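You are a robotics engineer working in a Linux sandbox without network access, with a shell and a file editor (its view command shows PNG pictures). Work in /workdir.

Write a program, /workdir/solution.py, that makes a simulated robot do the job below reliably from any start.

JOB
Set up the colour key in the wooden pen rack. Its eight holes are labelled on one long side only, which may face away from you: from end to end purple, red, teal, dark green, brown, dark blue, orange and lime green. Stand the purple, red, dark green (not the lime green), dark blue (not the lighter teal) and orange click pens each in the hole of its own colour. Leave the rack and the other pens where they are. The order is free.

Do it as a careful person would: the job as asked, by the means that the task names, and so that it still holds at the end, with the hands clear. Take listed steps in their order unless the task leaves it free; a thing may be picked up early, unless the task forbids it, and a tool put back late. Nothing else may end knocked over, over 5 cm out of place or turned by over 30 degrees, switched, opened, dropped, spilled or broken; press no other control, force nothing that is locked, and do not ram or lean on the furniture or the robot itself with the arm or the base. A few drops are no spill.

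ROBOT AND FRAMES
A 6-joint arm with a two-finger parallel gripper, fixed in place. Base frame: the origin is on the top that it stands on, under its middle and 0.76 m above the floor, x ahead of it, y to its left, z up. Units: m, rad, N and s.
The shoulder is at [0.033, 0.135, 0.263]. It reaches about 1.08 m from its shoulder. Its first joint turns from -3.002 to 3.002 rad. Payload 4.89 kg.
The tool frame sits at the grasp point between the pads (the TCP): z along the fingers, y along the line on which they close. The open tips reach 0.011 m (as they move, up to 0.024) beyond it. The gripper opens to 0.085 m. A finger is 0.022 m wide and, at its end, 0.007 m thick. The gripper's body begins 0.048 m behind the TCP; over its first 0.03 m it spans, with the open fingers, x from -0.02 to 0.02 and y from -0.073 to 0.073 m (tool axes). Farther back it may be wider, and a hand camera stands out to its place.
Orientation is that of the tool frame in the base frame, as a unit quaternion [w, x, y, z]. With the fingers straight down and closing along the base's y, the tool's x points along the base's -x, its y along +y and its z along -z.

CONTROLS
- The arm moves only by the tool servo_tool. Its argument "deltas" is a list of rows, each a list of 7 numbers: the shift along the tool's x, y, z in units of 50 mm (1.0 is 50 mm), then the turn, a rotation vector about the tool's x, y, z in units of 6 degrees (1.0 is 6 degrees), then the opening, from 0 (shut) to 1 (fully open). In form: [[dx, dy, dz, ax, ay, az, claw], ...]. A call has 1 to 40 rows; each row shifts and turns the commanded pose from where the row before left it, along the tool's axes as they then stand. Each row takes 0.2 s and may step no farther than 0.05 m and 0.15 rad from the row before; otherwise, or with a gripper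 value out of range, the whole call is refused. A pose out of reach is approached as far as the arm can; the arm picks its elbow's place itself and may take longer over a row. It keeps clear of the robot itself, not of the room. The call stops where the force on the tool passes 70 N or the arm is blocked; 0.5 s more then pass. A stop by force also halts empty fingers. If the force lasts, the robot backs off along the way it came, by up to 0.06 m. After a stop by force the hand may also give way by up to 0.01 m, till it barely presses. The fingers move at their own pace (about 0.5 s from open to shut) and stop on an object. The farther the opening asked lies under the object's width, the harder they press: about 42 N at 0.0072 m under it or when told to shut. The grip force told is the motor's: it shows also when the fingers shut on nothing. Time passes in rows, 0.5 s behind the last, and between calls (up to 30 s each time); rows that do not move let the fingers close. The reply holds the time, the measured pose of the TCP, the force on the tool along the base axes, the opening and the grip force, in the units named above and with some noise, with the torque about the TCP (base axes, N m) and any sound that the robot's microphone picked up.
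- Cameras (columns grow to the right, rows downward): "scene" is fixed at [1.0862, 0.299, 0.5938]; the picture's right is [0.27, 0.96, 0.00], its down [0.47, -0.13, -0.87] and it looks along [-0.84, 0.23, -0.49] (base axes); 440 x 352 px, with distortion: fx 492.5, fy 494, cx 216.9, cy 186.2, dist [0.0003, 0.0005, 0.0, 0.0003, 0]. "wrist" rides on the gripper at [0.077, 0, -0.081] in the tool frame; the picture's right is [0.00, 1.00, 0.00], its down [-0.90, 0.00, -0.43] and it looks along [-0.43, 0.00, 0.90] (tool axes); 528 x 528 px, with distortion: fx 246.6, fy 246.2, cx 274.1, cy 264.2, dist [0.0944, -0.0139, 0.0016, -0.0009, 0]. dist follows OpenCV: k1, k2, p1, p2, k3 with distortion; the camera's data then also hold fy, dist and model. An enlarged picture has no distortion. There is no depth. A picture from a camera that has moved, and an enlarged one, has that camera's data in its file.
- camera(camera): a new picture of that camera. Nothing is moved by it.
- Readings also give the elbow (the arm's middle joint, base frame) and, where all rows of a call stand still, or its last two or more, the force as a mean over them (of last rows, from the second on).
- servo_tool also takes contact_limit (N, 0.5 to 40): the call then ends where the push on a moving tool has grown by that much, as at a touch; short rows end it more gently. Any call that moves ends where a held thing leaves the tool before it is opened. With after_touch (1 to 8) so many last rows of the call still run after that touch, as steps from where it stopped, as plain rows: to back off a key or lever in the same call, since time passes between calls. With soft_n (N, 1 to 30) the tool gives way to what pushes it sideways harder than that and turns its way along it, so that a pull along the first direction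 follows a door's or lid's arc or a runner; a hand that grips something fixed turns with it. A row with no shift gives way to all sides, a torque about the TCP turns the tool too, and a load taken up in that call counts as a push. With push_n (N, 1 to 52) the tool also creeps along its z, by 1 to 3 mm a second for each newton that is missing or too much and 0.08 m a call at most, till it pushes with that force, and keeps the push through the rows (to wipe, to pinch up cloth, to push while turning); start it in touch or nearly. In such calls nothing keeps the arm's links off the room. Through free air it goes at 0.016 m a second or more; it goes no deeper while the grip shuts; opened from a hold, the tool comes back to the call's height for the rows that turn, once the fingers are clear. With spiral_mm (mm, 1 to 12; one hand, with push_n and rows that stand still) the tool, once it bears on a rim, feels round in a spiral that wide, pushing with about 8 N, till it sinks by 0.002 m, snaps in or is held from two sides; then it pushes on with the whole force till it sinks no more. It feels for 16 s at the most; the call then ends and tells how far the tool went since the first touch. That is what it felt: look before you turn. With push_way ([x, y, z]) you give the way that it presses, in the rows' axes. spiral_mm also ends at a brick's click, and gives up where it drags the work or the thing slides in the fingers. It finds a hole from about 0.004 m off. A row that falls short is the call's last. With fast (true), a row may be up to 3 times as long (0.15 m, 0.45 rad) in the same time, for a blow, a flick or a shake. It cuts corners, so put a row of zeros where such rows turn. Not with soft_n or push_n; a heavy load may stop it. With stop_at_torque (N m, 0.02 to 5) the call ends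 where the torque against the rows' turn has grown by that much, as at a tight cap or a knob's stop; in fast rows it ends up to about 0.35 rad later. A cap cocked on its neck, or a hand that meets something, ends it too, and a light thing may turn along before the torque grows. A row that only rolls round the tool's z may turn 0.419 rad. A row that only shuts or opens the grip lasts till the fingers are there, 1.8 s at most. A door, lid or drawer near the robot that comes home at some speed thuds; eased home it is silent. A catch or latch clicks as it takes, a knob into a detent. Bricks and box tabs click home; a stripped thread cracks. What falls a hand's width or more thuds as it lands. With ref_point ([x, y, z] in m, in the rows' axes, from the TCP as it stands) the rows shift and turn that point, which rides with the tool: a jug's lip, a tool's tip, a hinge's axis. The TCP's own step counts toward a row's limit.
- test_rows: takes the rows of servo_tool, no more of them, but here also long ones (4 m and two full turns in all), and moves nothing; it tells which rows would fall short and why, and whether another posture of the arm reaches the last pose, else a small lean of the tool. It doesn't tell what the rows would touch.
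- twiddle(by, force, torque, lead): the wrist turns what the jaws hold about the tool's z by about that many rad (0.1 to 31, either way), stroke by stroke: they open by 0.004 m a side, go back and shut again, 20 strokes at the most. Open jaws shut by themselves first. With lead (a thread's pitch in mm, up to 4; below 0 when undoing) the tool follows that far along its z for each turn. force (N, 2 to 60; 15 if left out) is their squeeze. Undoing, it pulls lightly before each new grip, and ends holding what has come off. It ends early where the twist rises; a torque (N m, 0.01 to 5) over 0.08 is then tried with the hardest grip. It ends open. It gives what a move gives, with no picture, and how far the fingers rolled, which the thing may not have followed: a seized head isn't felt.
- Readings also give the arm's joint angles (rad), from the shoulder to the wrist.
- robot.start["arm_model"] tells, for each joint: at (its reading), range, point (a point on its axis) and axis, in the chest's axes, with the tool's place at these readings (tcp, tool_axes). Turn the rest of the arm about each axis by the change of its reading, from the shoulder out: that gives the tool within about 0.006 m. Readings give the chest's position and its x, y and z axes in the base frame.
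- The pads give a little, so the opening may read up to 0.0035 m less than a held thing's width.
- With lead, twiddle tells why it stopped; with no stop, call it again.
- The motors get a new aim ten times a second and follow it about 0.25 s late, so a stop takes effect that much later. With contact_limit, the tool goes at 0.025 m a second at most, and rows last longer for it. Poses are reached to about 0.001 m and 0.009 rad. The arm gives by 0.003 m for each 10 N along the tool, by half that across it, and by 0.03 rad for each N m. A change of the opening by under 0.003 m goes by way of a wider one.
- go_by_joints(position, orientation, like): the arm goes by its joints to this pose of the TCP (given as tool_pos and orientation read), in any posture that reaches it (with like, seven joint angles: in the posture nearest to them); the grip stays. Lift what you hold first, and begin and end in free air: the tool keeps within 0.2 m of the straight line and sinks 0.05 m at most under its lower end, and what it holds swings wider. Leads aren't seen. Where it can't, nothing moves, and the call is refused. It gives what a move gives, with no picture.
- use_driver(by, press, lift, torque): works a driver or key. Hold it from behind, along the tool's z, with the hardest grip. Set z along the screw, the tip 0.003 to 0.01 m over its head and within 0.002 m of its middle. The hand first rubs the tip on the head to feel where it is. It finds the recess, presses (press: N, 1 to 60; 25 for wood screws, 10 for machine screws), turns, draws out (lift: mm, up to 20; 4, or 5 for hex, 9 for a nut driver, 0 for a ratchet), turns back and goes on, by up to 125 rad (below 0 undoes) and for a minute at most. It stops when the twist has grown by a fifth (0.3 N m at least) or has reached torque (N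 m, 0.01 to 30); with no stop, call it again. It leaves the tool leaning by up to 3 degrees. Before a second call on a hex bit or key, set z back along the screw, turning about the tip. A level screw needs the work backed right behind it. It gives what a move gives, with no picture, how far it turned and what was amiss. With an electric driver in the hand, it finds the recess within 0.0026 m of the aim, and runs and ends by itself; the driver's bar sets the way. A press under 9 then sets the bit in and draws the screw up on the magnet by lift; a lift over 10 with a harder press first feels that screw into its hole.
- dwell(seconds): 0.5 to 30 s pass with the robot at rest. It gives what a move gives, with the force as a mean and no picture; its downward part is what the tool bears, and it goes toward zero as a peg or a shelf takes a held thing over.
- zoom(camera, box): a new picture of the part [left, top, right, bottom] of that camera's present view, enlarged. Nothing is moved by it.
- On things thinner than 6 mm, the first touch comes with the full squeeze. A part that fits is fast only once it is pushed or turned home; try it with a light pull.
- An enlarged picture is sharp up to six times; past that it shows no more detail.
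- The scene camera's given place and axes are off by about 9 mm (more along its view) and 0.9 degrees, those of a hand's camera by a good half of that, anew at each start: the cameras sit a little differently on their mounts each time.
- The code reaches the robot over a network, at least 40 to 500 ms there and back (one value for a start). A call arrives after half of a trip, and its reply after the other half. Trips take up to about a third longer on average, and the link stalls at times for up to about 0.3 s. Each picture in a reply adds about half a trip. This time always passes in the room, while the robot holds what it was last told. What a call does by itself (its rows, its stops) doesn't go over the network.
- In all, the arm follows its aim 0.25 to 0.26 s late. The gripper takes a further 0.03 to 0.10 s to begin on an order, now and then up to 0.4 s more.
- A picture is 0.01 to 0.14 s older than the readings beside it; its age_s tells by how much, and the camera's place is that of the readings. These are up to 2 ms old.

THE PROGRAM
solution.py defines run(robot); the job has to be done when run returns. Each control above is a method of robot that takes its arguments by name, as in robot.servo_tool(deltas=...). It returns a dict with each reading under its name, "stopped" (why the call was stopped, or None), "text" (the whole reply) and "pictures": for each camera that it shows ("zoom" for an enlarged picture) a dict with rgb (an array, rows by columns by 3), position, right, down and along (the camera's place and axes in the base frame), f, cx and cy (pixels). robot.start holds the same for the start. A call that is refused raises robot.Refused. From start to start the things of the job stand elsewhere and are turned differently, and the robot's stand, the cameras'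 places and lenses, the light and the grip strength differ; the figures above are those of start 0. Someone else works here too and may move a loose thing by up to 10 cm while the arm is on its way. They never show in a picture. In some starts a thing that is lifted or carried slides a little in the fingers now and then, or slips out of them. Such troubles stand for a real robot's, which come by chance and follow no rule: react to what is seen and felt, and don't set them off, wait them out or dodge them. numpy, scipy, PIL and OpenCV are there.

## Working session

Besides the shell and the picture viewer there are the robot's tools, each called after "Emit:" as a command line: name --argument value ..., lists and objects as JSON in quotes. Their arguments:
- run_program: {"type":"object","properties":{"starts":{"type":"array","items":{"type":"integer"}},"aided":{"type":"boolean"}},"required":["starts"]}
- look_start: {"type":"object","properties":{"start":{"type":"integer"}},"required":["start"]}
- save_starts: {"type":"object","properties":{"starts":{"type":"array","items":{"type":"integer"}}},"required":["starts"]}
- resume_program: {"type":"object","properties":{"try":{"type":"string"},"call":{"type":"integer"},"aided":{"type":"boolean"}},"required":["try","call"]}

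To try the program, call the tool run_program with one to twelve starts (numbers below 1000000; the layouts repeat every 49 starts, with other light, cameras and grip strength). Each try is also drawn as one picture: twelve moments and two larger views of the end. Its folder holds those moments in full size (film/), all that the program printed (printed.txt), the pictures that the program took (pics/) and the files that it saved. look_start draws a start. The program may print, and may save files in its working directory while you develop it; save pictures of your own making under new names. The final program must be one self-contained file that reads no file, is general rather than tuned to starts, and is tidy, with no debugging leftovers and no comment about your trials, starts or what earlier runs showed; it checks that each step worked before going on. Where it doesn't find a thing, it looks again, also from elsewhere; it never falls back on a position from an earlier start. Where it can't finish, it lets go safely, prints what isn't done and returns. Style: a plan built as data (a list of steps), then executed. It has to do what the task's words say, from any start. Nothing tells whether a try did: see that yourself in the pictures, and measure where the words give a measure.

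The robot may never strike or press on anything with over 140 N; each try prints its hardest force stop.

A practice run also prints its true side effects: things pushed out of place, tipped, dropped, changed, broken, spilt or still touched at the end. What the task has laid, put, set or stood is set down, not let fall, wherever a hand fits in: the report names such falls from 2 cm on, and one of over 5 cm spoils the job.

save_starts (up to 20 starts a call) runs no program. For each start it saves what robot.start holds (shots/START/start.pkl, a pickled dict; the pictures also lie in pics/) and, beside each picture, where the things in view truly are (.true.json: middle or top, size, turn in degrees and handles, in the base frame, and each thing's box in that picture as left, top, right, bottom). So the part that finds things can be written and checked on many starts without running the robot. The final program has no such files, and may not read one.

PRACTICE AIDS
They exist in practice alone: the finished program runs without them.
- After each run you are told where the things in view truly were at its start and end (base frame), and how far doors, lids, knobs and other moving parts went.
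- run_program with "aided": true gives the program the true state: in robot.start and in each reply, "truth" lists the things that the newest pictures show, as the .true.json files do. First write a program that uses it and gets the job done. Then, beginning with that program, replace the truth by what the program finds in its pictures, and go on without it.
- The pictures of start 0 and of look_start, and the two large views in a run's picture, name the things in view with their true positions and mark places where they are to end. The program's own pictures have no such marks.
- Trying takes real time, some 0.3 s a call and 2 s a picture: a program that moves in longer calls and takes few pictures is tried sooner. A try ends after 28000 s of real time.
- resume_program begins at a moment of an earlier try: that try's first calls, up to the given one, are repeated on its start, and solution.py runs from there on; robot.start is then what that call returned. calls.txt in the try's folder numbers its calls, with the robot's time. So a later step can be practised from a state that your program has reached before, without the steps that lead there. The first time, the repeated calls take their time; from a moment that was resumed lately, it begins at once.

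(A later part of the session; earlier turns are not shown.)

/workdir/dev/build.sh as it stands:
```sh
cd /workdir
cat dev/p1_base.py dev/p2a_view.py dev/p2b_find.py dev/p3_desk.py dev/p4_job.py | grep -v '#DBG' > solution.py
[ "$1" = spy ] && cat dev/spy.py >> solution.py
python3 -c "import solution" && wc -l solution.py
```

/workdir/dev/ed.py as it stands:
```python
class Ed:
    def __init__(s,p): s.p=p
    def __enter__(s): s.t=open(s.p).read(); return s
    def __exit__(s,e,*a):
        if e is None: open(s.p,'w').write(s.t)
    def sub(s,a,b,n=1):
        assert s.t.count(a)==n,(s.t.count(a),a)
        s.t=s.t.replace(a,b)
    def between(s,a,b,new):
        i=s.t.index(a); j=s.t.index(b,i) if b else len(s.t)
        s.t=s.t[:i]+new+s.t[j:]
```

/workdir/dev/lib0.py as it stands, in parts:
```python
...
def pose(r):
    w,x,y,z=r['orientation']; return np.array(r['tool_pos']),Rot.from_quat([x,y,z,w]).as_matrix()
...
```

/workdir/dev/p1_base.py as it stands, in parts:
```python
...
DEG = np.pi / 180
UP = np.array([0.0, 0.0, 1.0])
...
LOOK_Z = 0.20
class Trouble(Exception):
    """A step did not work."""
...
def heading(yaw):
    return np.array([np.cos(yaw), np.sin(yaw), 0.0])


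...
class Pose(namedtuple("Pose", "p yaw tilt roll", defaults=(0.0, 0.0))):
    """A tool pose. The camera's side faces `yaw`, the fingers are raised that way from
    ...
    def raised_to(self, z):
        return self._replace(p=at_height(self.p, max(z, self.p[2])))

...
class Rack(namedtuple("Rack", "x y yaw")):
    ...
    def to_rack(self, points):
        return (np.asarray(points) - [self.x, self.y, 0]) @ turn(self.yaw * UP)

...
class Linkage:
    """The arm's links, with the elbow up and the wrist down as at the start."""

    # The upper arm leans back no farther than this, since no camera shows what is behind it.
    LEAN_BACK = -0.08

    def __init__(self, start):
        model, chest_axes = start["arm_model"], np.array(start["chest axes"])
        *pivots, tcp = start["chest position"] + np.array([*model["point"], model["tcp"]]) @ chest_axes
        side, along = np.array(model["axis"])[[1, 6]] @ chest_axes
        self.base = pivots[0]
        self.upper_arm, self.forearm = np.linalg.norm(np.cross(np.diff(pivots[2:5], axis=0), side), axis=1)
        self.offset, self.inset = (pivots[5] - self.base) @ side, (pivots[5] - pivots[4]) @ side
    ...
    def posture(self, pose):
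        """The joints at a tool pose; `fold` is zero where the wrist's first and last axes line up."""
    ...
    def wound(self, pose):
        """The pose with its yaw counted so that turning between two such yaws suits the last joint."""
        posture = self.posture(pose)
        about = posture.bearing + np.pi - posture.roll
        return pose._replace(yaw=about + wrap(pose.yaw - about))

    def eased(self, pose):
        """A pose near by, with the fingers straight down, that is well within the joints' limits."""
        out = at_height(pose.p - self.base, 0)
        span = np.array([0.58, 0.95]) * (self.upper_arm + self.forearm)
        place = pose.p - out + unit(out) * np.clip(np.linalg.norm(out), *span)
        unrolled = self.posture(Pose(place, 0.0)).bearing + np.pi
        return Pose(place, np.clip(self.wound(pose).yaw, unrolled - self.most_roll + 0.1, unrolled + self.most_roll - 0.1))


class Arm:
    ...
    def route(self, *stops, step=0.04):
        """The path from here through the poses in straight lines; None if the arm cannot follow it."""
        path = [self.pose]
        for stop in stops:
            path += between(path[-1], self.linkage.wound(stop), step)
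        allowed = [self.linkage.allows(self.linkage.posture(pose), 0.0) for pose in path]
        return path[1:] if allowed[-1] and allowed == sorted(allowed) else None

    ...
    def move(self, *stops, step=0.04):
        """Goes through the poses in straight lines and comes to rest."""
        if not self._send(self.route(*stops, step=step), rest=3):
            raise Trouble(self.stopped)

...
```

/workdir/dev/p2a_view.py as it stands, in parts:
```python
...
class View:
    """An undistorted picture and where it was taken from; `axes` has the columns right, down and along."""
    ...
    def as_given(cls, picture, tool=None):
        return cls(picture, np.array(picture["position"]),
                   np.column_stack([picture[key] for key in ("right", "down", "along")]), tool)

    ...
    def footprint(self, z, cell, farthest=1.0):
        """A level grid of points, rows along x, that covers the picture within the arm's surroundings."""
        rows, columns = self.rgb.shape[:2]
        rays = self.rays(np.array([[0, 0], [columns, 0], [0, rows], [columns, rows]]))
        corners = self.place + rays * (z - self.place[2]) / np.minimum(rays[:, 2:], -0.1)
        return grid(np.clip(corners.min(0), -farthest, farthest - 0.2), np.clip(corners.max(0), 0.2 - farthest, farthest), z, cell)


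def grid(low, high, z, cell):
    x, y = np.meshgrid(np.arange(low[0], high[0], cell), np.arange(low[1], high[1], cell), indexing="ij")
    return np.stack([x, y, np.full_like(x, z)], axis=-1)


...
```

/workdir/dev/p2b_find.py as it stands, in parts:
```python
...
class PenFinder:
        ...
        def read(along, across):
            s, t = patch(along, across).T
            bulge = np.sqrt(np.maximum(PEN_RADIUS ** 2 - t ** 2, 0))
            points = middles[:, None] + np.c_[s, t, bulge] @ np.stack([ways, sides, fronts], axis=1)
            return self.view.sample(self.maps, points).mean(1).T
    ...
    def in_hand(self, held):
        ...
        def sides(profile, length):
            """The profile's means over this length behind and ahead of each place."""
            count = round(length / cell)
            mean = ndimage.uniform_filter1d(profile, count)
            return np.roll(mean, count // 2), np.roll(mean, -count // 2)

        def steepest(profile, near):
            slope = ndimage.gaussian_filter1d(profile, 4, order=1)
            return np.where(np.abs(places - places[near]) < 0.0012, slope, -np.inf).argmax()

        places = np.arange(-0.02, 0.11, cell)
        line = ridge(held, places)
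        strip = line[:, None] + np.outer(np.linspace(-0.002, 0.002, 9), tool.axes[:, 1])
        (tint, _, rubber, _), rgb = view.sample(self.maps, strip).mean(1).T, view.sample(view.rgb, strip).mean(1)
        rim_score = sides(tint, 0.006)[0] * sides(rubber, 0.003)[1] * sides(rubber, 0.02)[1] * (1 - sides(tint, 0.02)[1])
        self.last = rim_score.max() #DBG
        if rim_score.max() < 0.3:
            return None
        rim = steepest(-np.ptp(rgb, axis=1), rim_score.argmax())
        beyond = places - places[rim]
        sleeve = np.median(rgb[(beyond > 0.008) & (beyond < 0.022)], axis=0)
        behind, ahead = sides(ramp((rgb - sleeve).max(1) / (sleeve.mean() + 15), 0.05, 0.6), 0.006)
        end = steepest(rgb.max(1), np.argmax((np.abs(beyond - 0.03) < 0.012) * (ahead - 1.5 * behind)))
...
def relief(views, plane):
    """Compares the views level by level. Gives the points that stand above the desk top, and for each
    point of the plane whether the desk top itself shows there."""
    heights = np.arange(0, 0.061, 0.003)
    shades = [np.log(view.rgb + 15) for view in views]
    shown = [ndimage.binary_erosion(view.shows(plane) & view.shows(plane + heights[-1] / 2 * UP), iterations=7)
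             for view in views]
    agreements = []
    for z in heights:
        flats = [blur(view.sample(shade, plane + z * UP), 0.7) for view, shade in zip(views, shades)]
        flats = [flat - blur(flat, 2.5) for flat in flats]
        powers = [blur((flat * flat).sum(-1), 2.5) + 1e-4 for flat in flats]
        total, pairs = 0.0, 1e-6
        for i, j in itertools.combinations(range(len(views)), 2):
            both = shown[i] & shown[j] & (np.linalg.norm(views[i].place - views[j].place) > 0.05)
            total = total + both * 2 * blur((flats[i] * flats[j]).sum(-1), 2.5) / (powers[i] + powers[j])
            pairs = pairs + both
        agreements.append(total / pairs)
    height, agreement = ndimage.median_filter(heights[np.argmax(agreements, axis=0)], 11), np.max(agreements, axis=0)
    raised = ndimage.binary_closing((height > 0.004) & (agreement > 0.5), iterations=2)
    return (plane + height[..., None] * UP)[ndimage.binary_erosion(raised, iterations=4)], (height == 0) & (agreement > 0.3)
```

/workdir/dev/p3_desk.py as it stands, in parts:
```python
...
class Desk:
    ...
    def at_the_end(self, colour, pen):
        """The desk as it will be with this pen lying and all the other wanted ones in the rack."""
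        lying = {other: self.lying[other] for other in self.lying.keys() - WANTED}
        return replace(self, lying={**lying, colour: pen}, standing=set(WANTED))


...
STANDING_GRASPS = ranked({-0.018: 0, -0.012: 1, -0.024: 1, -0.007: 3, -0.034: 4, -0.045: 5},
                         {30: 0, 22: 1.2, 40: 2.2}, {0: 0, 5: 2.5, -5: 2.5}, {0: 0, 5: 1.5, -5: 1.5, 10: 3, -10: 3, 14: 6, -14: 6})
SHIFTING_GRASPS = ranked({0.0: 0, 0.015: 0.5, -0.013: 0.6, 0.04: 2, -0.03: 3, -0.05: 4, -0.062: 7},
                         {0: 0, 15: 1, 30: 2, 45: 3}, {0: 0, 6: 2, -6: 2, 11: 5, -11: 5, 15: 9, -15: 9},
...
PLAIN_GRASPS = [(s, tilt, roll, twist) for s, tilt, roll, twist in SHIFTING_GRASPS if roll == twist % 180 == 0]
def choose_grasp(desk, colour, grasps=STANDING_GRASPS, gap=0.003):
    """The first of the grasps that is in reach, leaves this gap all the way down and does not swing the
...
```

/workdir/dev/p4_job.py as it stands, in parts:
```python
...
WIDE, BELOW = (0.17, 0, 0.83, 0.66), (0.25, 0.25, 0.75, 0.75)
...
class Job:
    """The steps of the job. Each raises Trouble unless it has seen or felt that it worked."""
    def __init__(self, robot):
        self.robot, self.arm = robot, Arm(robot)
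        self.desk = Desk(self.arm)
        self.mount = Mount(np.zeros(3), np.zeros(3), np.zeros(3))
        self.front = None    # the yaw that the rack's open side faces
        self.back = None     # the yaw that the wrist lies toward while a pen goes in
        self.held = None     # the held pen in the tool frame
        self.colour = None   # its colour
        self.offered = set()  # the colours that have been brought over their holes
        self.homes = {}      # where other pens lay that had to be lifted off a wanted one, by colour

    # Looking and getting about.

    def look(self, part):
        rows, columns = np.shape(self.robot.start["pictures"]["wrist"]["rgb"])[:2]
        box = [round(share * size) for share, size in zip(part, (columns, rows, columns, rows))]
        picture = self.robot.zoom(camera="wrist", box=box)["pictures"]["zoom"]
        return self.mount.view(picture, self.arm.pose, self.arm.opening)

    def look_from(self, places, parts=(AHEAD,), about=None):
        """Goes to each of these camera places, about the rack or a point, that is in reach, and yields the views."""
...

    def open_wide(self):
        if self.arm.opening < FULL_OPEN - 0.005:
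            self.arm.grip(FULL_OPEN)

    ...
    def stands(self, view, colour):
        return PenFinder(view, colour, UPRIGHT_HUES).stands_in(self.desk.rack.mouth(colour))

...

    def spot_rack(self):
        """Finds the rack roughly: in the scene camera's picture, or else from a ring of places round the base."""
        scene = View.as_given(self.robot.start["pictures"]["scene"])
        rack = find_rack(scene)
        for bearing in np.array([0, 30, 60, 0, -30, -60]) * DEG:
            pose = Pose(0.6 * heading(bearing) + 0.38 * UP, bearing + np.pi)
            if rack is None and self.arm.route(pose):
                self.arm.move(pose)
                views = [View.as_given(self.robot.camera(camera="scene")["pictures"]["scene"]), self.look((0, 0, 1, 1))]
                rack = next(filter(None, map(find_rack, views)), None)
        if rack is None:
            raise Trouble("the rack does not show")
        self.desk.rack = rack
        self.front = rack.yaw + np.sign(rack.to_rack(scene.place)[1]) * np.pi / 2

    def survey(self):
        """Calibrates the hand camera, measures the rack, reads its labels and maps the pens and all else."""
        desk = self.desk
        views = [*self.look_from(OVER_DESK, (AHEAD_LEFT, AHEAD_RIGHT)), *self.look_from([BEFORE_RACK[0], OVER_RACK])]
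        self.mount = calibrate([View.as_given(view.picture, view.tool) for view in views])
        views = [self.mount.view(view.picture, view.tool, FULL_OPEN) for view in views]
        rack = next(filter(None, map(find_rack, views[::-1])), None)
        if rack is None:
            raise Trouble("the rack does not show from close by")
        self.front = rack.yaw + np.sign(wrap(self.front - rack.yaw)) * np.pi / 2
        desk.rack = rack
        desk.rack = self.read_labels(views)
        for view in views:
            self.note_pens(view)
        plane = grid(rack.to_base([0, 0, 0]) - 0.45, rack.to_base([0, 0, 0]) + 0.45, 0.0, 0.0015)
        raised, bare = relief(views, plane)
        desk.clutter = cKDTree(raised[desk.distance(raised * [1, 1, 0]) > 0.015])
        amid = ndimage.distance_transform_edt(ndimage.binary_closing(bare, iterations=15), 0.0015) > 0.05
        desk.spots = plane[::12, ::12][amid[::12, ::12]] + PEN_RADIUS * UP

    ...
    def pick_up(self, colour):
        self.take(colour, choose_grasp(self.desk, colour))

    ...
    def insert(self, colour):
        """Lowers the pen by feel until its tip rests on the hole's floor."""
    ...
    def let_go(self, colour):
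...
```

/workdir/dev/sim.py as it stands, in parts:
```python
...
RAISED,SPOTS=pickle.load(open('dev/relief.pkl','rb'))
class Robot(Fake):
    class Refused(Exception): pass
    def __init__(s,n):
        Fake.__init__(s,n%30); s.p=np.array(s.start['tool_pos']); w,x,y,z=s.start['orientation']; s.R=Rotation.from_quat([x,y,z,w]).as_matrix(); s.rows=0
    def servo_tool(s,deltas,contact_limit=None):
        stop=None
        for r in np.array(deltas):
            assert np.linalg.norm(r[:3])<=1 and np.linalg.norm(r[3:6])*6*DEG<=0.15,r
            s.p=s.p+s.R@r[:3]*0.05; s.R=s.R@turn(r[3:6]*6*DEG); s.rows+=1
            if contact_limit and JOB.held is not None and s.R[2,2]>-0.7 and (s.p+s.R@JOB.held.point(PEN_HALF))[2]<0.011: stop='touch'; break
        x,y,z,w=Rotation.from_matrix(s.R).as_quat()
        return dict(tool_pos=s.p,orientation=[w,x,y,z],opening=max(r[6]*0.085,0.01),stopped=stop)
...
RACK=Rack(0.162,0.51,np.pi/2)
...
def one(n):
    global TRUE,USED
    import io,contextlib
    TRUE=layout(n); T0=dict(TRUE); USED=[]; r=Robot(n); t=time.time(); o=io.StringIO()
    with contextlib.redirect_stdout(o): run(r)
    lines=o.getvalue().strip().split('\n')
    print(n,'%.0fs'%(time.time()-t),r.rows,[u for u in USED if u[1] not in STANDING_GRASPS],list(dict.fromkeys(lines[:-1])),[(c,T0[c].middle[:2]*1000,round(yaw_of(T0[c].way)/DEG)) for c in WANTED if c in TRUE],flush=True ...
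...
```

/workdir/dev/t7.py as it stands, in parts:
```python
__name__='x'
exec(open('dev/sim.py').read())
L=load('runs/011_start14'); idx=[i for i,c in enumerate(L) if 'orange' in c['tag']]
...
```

```bash
cd /workdir; python3 - <<'E'
import sys; sys.path.insert(0,'dev')
from ed import Ed
with Ed('dev/p4_job.py') as e:
    e.between("    def spot_rack(self):","    def survey(self):",'''    def spot_rack(self):
        """Finds the rack roughly. A second attempt goes on with the next viewpoint."""
        rack = next(filter(None, map(find_rack, self.overviews)), None)
        if rack is None:
            raise Trouble("the rack does not show")
        side = np.sign(rack.to_rack(self.robot.start["pictures"]["scene"]["position"])[1])
        self.desk.rack, self.front = rack, rack.yaw + side * np.pi / 2

''')
    e.sub('''    def open_wide(self):''','''    def look_around(self):
        """Yields the scene camera's view, then both cameras' views with the hand at places round the base."""
        yield View.as_given(self.robot.start["pictures"]["scene"])
        for bearing in np.array([30, 60, 85, 45, 0, -30, -60]) * DEG:
            self.arm.move(self.arm.pose.raised_to(LOOK_Z), Pose(0.6 * heading(bearing) + 0.36 * UP, np.pi))
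            yield View.as_given(self.robot.camera(camera="scene")["pictures"]["scene"])
            yield self.look(WIDE)

    def open_wide(self):''')
    e.between("        self.front = None ","\n    # Looking and getting",'''        self.overviews = self.look_around()
        self.front = None      # the yaw that the rack's side toward the scene camera faces
        self.back = None       # the yaw that the wrist lies toward while a pen goes in
        self.held = None       # the held pen in the tool frame
        self.colour = None     # its colour
        self.offered = set()   # the colours that have been brought over their holes
        self.homes = {}        # where other pens lay that had to be lifted off a wanted one, by colour
''')
with Ed('dev/sim.py') as e:
    e.sub("Fake.__init__(s,n%30)","Fake.__init__(s,SH[n%len(SH)])")
    e.sub("class Robot(Fake):","SH=sorted(map(int,os.listdir('shots')))\nclass Robot(Fake):")
    e.sub("    global TRUE,USED\n","    global TRUE,USED,RACK\n    g=np.random.default_rng(n); d=g.uniform(0,0.1)*heading(g.uniform(-2,2)); RACK=Rack(0.162,0.51,np.pi/2) if n<1000 else Rack(0.162+d[0],0.51+d[1],np.pi/2+g.uniform(-.3,.3)+np.pi*(n%2))\n")
E
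time python3 dev/sim.py "[*range(230),*range(1000,1060)]" | awk '{ if ($0 !~ /\] \[\] \[\]$/) print }' | cut -c1-400
```

```text
82 3s 940 [] ['find_pen(orange): there is no free way for the hand'] [('orange', array([172.17, 373.54]), 12)]
1006 4s 944 [] ['find_pen(dark blue): there is no free way for the hand'] [('dark blue', array([186.52, 364.17]), 17)]
1011 4s 865 [] ['carry(purple): there is no free way for the hand', 'lay_down(): there is no free way for the hand'] []multiprocessing.pool.RemoteTraceback: 
"""
Traceback (most recent call last):
  File "/workdir/dev/sim.py", line 69, in one
    with contextlib.redirect_stdout(o): run(r)
                                        ~~~^^^
  File "dev/p4_job.py", line 394, in run
    worked = execute(job, plan, failures)
  File "dev/p4_job.py", line 380, in execute
    action(job, *arguments)
    ~~~~~~^^^^^^^^^^^^^^^^^
  File "/workdir/dev/sim.py", line 36, in survey
    n=len([*self.look_from(OVER_DESK), *self.look_from([BEFORE_RACK[0], OVER_RACK])]); assert n==5
                                                                                              ^^^^
AssertionError
"""

The above exception was the direct cause of the following exception:

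Traceback (most recent call last):
  File "/workdir/dev/sim.py", line 74, in <module>
    with Pool(2) as P: P.map(one,eval(sys.argv[1]),1)
                       ~~~~~^^^^^^^^^^^^^^^^^^^^^^^^^
AssertionError

real	3m53.602s
user	7m36.356s
sys	0m1.768s
```

```bash
cd /workdir; sed -i 's/LEAN_BACK = -0.08/LEAN_BACK = -0.13/' dev/p1_base.py; sed -i 's/assert n==5/USED.append(("views",n)) if n<5 else 0/' dev/sim.py; time python3 dev/sim.py "[82,*range(1000,1100)]" | awk '{ if ($0 !~ /\] \[\] \[\]$/ || $0 ~ /views/) print }' | cut -c1-400
```

```text
1001 1s 942 [('views', 4)] [] []
1011 3s 864 [] ['carry(purple): there is no free way for the hand', 'lay_down(): there is no free way for the hand'] []
1034 1s 888 [('views', 4)] [] []
1051 1s 934 [('views', 4)] [] []
1056 1s 864 [('views', 4)] [] []
1077 1s 909 [('views', 4)] [] []
1078 3s 1062 [('views', 4)] [] []
1094 2s 1027 [('views', 4)] [] []
real	1m30.409s
user	2m53.259s
sys	0m1.560s
```

```bash
cd /workdir; cat > /tmp/a.py <<'E'
__name__='x'
exec(open('dev/sim.py').read())
_t=Job.travel; N=[]
def travel(self,goal):
    try: _t(self,goal)
    except Trouble:
        arm=self.arm
        if not N:
            print(RACK,arm.pose,goal,self.held,self.desk.standing)
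            for z in np.arange(0.08, 0.36, 0.06):
                first, last = arm.pose.raised_to(z), goal.raised_to(z)
                stops = [first, arm.linkage.eased(first), arm.linkage.eased(last), last]
                print(z,[arm.route(*stops[:k]) is not None for k in (1,2,3,4)],[np.array(arm.linkage.posture(s)[:5]) for s in stops])
        N.append(1); raise
Job.travel=travel
sys.stdout.flush(); import contextlib; contextlib.redirect_stdout=lambda o: contextlib.nullcontext()
one(1011)
E
python3 /tmp/a.py | head -8
```

```text
Rack(x=np.float64(0.1895059036766762), y=np.float64(0.5171200078631293), yaw=4.539949061177083) Pose(p=array([0.18, 0.36, 0.02]), yaw=np.float64(2.783644816406171), tilt=np.float64(0.5235987755982988), roll=np.float64(-1.3877787807814457e-17)) Pose(p=array([0.36, 0.61, 0.19]), yaw=np.float64(6.285278313171412), tilt=np.float64(-1.0471975511965979), roll=0.0) Pen(middle=array([ 0.01, -0.  ,  0.03]), way=array([ 0.87, -0.  ,  0.5 ])) {'red', 'dark blue', 'orange', 'dark green'}
0.08 [True, True, True, True] [array([0.59, 0.26, 2.43, 0.88, 0.91]), array([0.96, 0.37, 2.23, 1.32, 1.  ]), array([ 0.91,  0.55,  1.53, -2.24,  1.  ]), array([ 0.7 ,  0.96,  0.91, -2.74,  0.83])]
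0.14 [True, True, True, True] [array([0.59, 0.08, 2.38, 0.88, 0.91]), array([0.96, 0.23, 2.19, 1.32, 1.  ]), array([ 0.91,  0.55,  1.53, -2.24,  1.  ]), array([ 0.7 ,  0.96,  0.91, -2.74,  0.83])]
0.2 [True, True, True, True] [array([ 0.59, -0.06,  2.31,  0.88,  0.91]), array([0.96, 0.11, 2.13, 1.32, 1.  ]), array([ 0.91,  0.54,  1.52, -2.24,  1.  ]), array([ 0.7 ,  0.95,  0.9 , -2.74,  0.83])]
0.26000000000000006 [False, False, False, False] [array([ 0.59, -0.16,  2.21,  0.88,  0.91]), array([0.96, 0.02, 2.04, 1.32, 1.  ]), array([ 0.91,  0.48,  1.44, -2.24,  1.  ]), array([ 0.7 ,  0.91,  0.82, -2.74,  0.83])]
0.32000000000000006 [False, False, False, False] [array([ 0.59, -0.23,  2.1 ,  0.88,  0.91]), array([ 0.96, -0.04,  1.94,  1.32,  1.  ]), array([ 0.91,  0.44,  1.35, -2.24,  1.  ]), array([ 0.7 ,  0.89,  0.7 , -2.74,  0.83])]
carry(purple): there is no free way for the hand
lay_down(): there is no free way for the hand
```

```bash
cd /workdir; python3 - <<'E'
import sys; sys.path.insert(0,'dev')
from ed import Ed
with Ed('dev/p4_job.py') as e:
    e.between("            first, last = arm.pose.raised_to(z)","            if across and",'''            sheer = min(z, LOOK_Z)
            first, last = arm.pose.raised_to(sheer), goal.raised_to(sheer)
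            stops = [first, arm.linkage.eased(first).raised_to(z), arm.linkage.eased(last).raised_to(z), last]
            across = [pose for pose in arm.route(*stops) or [] if pose.p[2] > sheer - 0.001]
''')
E
python3 dev/sim.py "[82,1011,*range(40)]" | awk '{ if ($0 !~ /\] \[\] \[\]$/ || $0 ~ /views/) print }' | cut -c1-300; bash dev/build.sh; awk 'length>120 {print FILENAME": "FNR": "length}' dev/p*.py; python3 - <<'E'
import ast,re,collections
src=open('/workdir/solution.py').read(); t=ast.parse(src)
names=[n.name for n in ast.walk(t) if isinstance(n,(ast.FunctionDef,ast.ClassDef))]+[n.id for n in ast.walk(t) if isinstance(n,ast.Name) and isinstance(n.ctx,ast.Store)]+[a.name for n in t.body if isinstance(n,(ast.Import,ast.ImportFrom)) for a in n.names]
print([n for n in set(names) if len(re.findall(r'\b%s\b'%n,src))<2])
E
sed -n '/# Steps that get to know/,$p' solution.py
```

```text
1240 solution.py
dev/p1_base.py: 259: 123
dev/p2a_view.py: 47: 131
dev/p2b_find.py: 139: 121
dev/p2b_find.py: 274: 124
dev/p3_desk.py: 76: 131
dev/p4_job.py: 324: 122
['run', 'numpy']
    # Steps that get to know the desk.

    def spot_rack(self):
        """Finds the rack roughly. A second attempt goes on with the next viewpoint."""
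        rack = next(filter(None, map(find_rack, self.overviews)), None)
        if rack is None:
            raise Trouble("the rack does not show")
        side = np.sign(rack.to_rack(self.robot.start["pictures"]["scene"]["position"])[1])
        self.desk.rack, self.front = rack, rack.yaw + side * np.pi / 2

    def survey(self):
        """Calibrates the hand camera, measures the rack, reads its labels and maps the pens and all else."""
        desk = self.desk
        views = [*self.look_from(OVER_DESK, (AHEAD_LEFT, AHEAD_RIGHT)), *self.look_from([BEFORE_RACK[0], OVER_RACK])]
        self.mount = calibrate([View.as_given(view.picture, view.tool) for view in views])
        views = [self.mount.view(view.picture, view.tool, FULL_OPEN) for view in views]
        rack = next(filter(None, map(find_rack, views[::-1])), None)
        if rack is None:
            raise Trouble("the rack does not show from close by")
        self.front = rack.yaw + np.sign(wrap(self.front - rack.yaw)) * np.pi / 2
        desk.rack = rack
        desk.rack = self.read_labels(views)
        for view in views:
            self.note_pens(view)
        plane = grid(rack.to_base([0, 0, 0]) - 0.45, rack.to_base([0, 0, 0]) + 0.45, 0.0, 0.0015)
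        raised, bare = relief(views, plane)
        desk.clutter = cKDTree(raised[desk.distance(raised * [1, 1, 0]) > 0.015])
        amid = ndimage.distance_transform_edt(ndimage.binary_closing(bare, iterations=15), 0.0015) > 0.05
        desk.spots = plane[::12, ::12][amid[::12, ::12]] + PEN_RADIUS * UP

    def read_labels(self, views):
        """The rack, turned the way round that its labels tell."""
        for view in itertools.chain(views[::-1], self.look_from([*BEFORE_RACK[1:], BEHIND_RACK])):
            for rack in (self.desk.rack, self.desk.rack.reversed()):
                if label_match(view, rack) > label_match(view, rack.reversed()) + 0.45:
                    return rack
        raise Trouble("the rack's labels cannot be read")

    def inspect_rack(self):
        """Looks where the rack is now and which pens stand in their holes."""
        desk, seen, found = self.desk, set(), False
        for view in self.look_from(BEFORE_RACK):
            rack = find_rack(view) or refine_rack(view, desk.rack)
            if rack:
                rack = rack if np.cos(rack.yaw - desk.rack.yaw) > 0 else rack.reversed()
                if rack.gap(desk.rack) > 0.003:
                    self.front, desk.rack = self.front + wrap(rack.yaw - desk.rack.yaw), rack
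                seen |= {colour for colour in self.offered if self.stands(view, colour)}
                found = True
                if seen | desk.lying.keys() >= self.offered:
                    break
        if not found:
            raise Trouble("the rack does not show")
        missing, desk.standing = desk.standing - seen, seen
        if missing:
            raise Trouble("a pen is no longer in its hole")

    # Handling a lying pen.

    def search(self, colour):
        """Looks over the desk from one place after another until the pen's place is known."""
        views = self.look_from([*OVER_DESK, OVER_RACK], (AHEAD_LEFT, AHEAD, AHEAD_RIGHT))
        while colour not in self.desk.lying:
            view = next(views, None)
            if view is None:
                raise Trouble("the pen does not show anywhere")
            self.note_pens(view)

    def gauge(self, colour):
        """Measures from three sides how a pen, and those that cross it, lie in space."""
        desk = self.desk
        views = list(self.look_from(AROUND_PEN, (WIDE,), desk.lying[colour].middle))
        for other in (colour, *desk.crossing(colour)):
            sightings = [(view.place, pen) for view in views if (pen := PenFinder(view, other).lying())]
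            if len(sightings) > 1:
                desk.lying[other] = triangulate(sightings)

    def take(self, colour, grasp):
        """Comes down round the pen, centres on it by sight, feels for the desk top and shuts the fingers."""
        arm, desk = self.arm, self.desk
        if grasp is None:
            raise Trouble("the hand cannot get at the pen")
        pose = grasp_pose(desk.lying[colour], *grasp)
        if not arm.route(pose.raised_to(LOOK_Z)):
            self.travel(pose.raised_to(LOOK_Z))
        arm.grip(PICK_OPEN)
        arm.move(pose.raised_to(LOOK_Z), pose.shifted(0.035 * UP))
        arm.settle(pose.shifted(0.016 * UP))
        pen = PenFinder(self.look(FINGERS), colour).refine(desk.lying.pop(colour), grasp not in STANDING_GRASPS)
        if pen is None:
            raise Trouble("the pen is not between the fingers")
        desk.lying[colour] = pen
        pose = grasp_pose(pen, *grasp)
        arm.settle(pose.shifted(0.014 * UP))
        # A raised pen that is to be laid down is held by the very fingertips, so that it will not drop and roll.
        shallow = pen.middle[2] > PEN_RADIUS and grasp not in STANDING_GRASPS
        arm.feel(pose if shallow else pose.shifted(-0.003 * UP))
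        if arm.pose.p[2] > pose.p[2] + 0.004:
            raise Trouble("the fingers meet something before they are round the pen")
        if pose.roll:
            arm.grip(0.014)
            arm.feel(arm.pose.shifted(-0.003 * UP))
        arm.grip(0.0)
        held = desk.lying.pop(colour).to_tool(arm.pose)
        if not arm.holds_pen():
            arm.grip(PICK_OPEN)
            raise Trouble("the fingers did not shut on the pen")
        self.held, self.colour = Pen(held.middle * [1, 0, 1], unit(held.way * [1, 0, 1])), colour

    def set_down(self, pose):
        """Lowers the held pen by feel at this pose, and lets go."""
        arm = self.arm
        self.travel(pose.shifted(0.03 * UP))
        arm.feel(pose.shifted(-0.005 * UP))
        self.check_hold()
        self.desk.lying[self.colour], self.held = self.held.to_base(pose), None
        arm.grip(0.016)

    def lay_down(self):
        """Sets the held pen down on a free part of the desk top."""
        self.check_hold()
        pose = laying_pose(self.desk, self.colour, self.held)
        if pose is None:
            raise Trouble("there is no free place for the pen")
        self.set_down(pose)

    # Steps for one pen.

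    def find_pen(self, colour):
        """Brings the hand over the pen, until the pen shows there just as expected."""
        desk = self.desk
        for _ in range(4):
            self.search(colour)
            grasp = choose_grasp(desk, colour) or shifting_grasp(desk, colour) or SHIFTING_GRASPS[0]
            self.travel(grasp_pose(desk.lying[colour], *grasp).raised_to(LOOK_Z))
            self.open_wide()
            expected = desk.lying.pop(colour).flat()
            self.note_pens(self.look(BELOW))
            if colour in desk.lying and desk.tangled(colour):
                return self.gauge(colour)
            if colour in desk.lying and desk.lying[colour].gap(expected) < 0.012:
                return
        raise Trouble("the pen does not stay in one place")

    def uncover(self, colour):
        """Lays aside any pen that lies on top of this one."""
        desk = self.desk
        for other, height in desk.crossing(colour).items():
            if height > 0.003:
                if other not in WANTED:
                    self.homes.setdefault(other, desk.lying[other].flat())
                self.take(other, shifting_grasp(desk, other))
                self.lay_down()
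                self.find_pen(colour)

    def make_handy(self, colour):
        """Lays the pen elsewhere if it cannot be taken up for standing where it is."""
        if not choose_grasp(self.desk, colour):
            self.take(colour, shifting_grasp(self.desk, colour))
            self.lay_down()
            self.find_pen(colour)

    def pick_up(self, colour):
        self.take(colour, choose_grasp(self.desk, colour))

    def carry(self, colour):
        """Turns the pen tip down in front of the rack and brings it over its hole, from the roomiest side."""
        arm, desk = self.arm, self.desk

        def merit(back):
            tips = [desk.rack.mouth(colour) + up * UP + away * heading(back)
                    for up, away in ((RACK_FLOOR - RACK_TOP, 0), (-0.02, 0), (0.02, 0), (0.02, 0.02), (0.04, 0.14))]
            poses = [upright_pose(self.held, back, tip) for tip in tips]
            if not (arm.reaches(poses[0]) and arm.reaches(poses[-1])):
                return -np.inf
            return min(desk.room(poses, RELEASE_OPEN), 0.008) - 0.0005 * abs(back - self.front)

        self.back = max(self.front + np.arange(-40, 41, 10) * DEG, key=merit)
        self.travel(self.over_hole(colour, 0.04, 0.14))
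        self.look_past_tip(colour)
        arm.move(self.over_hole(colour, 0.03, 0.05))
        self.look_past_tip(colour)
        arm.move(self.over_hole(colour, 0.03, 0.04), self.over_hole(colour, 0.025))

    def insert(self, colour):
        """Lowers the pen by feel until its tip rests on the hole's floor."""
        arm = self.arm
        self.offered.add(colour)
        for away in (0, 0, 0.005, -0.005, 0.01, -0.01):
            arm.settle(self.over_hole(colour, 0.016))
            self.look_past_tip(colour)
            arm.settle(self.over_hole(colour, 0.01, away))
            touched = any(arm.feel(self.over_hole(colour, up, away)) for up in (0.004, -0.004, -0.014, -0.056))
            self.check_hold()
            if touched and self.held.to_base(arm.pose).point(PEN_HALF)[2] < RACK_FLOOR + 0.012:
                return
            arm.move(arm.pose.raised_to(self.over_hole(colour, 0.02).p[2]), step=0.015)
        raise Trouble("the pen does not go down its hole")

    def let_go(self, colour):
        arm, desk = self.arm, self.desk
        arm.grip(RELEASE_OPEN)
        self.held = None
        desk.standing.add(colour)
        arm.move(arm.pose.shifted(0.06 * heading(self.back) + 0.035 * UP), step=0.02)
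        if not self.stands(self.look(PEN_TIP), colour):
            raise Trouble("the pen does not show in its hole")

    # Steps at the end.

    def put_back(self):
        """Returns the other pens that were laid aside to where they lay."""
        desk = self.desk
        for colour, home in list(self.homes.items()):
            self.find_pen(colour)
            if desk.lying[colour].gap(home) > 0.02:
                grasps = [grasp for grasp in PLAIN_GRASPS if choose_grasp(desk.at_the_end(colour, home), colour, [grasp])]
                grasp = choose_grasp(desk, colour, grasps)
                self.take(colour, grasp)
                self.set_down(grasp_pose(home, *grasp))
                self.find_pen(colour)
            if desk.lying[colour].gap(home) > 0.02:
                raise Trouble(f"the {colour} pen is not back in its place")
            del self.homes[colour]

    def give_up(self):
        """Lowers a pen that is still held until it rests on something, lets go and lifts the hand away."""
        arm = self.arm
        if self.held is not None:
            arm.feel(arm.pose._replace(p=at_height(arm.pose.p, 0.0)))
            arm.grip(RELEASE_OPEN)
        arm.move(arm.pose.raised_to(LOOK_Z + 0.02))


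# ---------------------------------------------------------------- the plan

Step = namedtuple("Step", "action arguments", defaults=((),))
PEN_STEPS = [Job.find_pen, Job.uncover, Job.make_handy, Job.pick_up, Job.carry, Job.insert, Job.let_go]
TRIES = 7


def pen_order(desk, failures):
    """The pens still to do: first lost ones and those that standing pens would hem in, last those that
    lying pens do and those that keep failing."""
    def rank(colour):
        if colour not in desk.lying:
            return 0
        if not choose_grasp(desk.at_the_end(colour, desk.lying[colour]), colour, EASY_GRASPS):
            return 1 if shifting_grasp(desk, colour) else 3
        return 2 if choose_grasp(desk, colour, EASY_GRASPS) else 3

    left = [colour for colour in WANTED[::-1] if colour not in desk.standing and failures[colour] < TRIES]
    return sorted(left, key=lambda colour: (failures[colour] // 3, rank(colour)))


def make_plan(job, failures):
    """The steps that lead on from what is known now. Failures are counted by pen, or else by step."""
    if job.desk.spots is None:
        plan = [Step(Job.spot_rack), Step(Job.survey)]
    else:
        plan = [Step(Job.lay_down)] if job.held is not None else []
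        plan += [Step(Job.inspect_rack)] if failures else []
        plan += [Step(action, (colour,)) for colour in pen_order(job.desk, failures) for action in PEN_STEPS]
        plan += [Step(Job.put_back), Step(Job.inspect_rack)]
    return [Step(Job.give_up)] if any(failures[step.action] >= TRIES for step in plan) else plan


def execute(job, plan, failures):
    """Carries out the steps up to the first that fails, and tells whether all of them worked."""
    for action, arguments in plan:
        try:
            if job.desk.standing.isdisjoint(arguments):
                action(job, *arguments)
        except (Trouble, job.robot.Refused, ValueError, cv2.error) as trouble:
            print(f"{action.__name__}({', '.join(arguments)}): {trouble}")
            failures.update(arguments or [action])
            if job.arm.opening < PEN_RADIUS:
                job.held = None
            return False
    return True


def run(robot):
    job, failures, ended = Job(robot), Counter(), False
    while not ended:
        plan = make_plan(job, failures)
        worked = execute(job, plan, failures)
        ended = plan[-1].action is Job.give_up or (worked and plan[-1].action is Job.inspect_rack)
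    undone = [f"the {colour} pen is not in its hole" for colour in WANTED if colour not in job.desk.standing]
    undone += [f"the {colour} pen is not back in its place" for colour in job.homes]
    print(f"Not done: {'; '.join(undone)}." if undone else "All five pens stand in their holes.")
```

```bash
cd /workdir; python3 - <<'E'
import sys; sys.path.insert(0,'dev')
from ed import Ed
with Ed('dev/p1_base.py') as e:
    e.sub('''        unrolled = self.posture(Pose(place, 0.0)).bearing + np.pi
        return Pose(place, np.clip(self.wound(pose).yaw, unrolled - self.most_roll + 0.1, unrolled + self.most_roll - 0.1))''',
'''        unrolled, leeway = self.posture(Pose(place, 0.0)).bearing + np.pi, self.most_roll - 0.1
        return Pose(place, np.clip(self.wound(pose).yaw, unrolled - leeway, unrolled + leeway))''')
with Ed('dev/p2a_view.py') as e:
    e.sub('''        return grid(np.clip(corners.min(0), -farthest, farthest - 0.2), np.clip(corners.max(0), 0.2 - farthest, farthest), z, cell)''',
'''        return grid(np.clip(corners.min(0), -farthest, farthest - 0.2),
                    np.clip(corners.max(0), 0.2 - farthest, farthest), z, cell)''')
with Ed('dev/p2b_find.py') as e:
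    e.sub('''        rim_score = sides(tint, 0.006)[0] * sides(rubber, 0.003)[1] * sides(rubber, 0.02)[1] * (1 - sides(tint, 0.02)[1])''',
'''        sleeve_ahead = sides(rubber, 0.003)[1] * sides(rubber, 0.02)[1] * (1 - sides(tint, 0.02)[1])
        rim_score = sides(tint, 0.006)[0] * sleeve_ahead''')
    e.sub('''    return (plane + height[..., None] * UP)[ndimage.binary_erosion(raised, iterations=4)], (height == 0) & (agreement > 0.3)''',
'''    bare = (height == 0) & (agreement > 0.3)
    return (plane + height[..., None] * UP)[ndimage.binary_erosion(raised, iterations=4)], bare''')
with Ed('dev/p3_desk.py') as e:
    e.sub('''{0: 0, 5: 2.5, -5: 2.5}, {0: 0, 5: 1.5''','''{0: 0, 5: 2.5, -5: 2.5},
                         {0: 0, 5: 1.5''')
with Ed('dev/p4_job.py') as e:
    e.sub('''                grasps = [grasp for grasp in PLAIN_GRASPS if choose_grasp(desk.at_the_end(colour, home), colour, [grasp])]
                grasp = choose_grasp(desk, colour, grasps)
''','''                tidied = desk.at_the_end(colour, home)
                grasp = choose_grasp(desk, colour, [g for g in PLAIN_GRASPS if choose_grasp(tidied, colour, [g])])
''')
    e.sub('''    def pick_up(self, colour):
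''','''    def pick_up(self, colour):
        """Takes the pen so that its front stays free for the hole."""
''')
    e.sub('''    def let_go(self, colour):
''','''    def let_go(self, colour):
        """Opens the fingers, draws them back and looks whether the pen stands."""
''')
E
bash dev/build.sh; awk 'length>120' solution.py; grep -n "DBG\|pickle\|truth\|\.last\b\|\.fine" solution.py; python3 dev/sim.py "[14,3]"; cp solution.py dev/final_v1.py.txt
```

```text
1246 solution.py
3 1s 967 [] [] []
14 3s 1197 [('green', (0.0, 0, 0, 0)), ('gauge', 3), ('green', (0.0, 0, 0, 0)), ('green', (0.0, 0, 0, 0))] [] []
```

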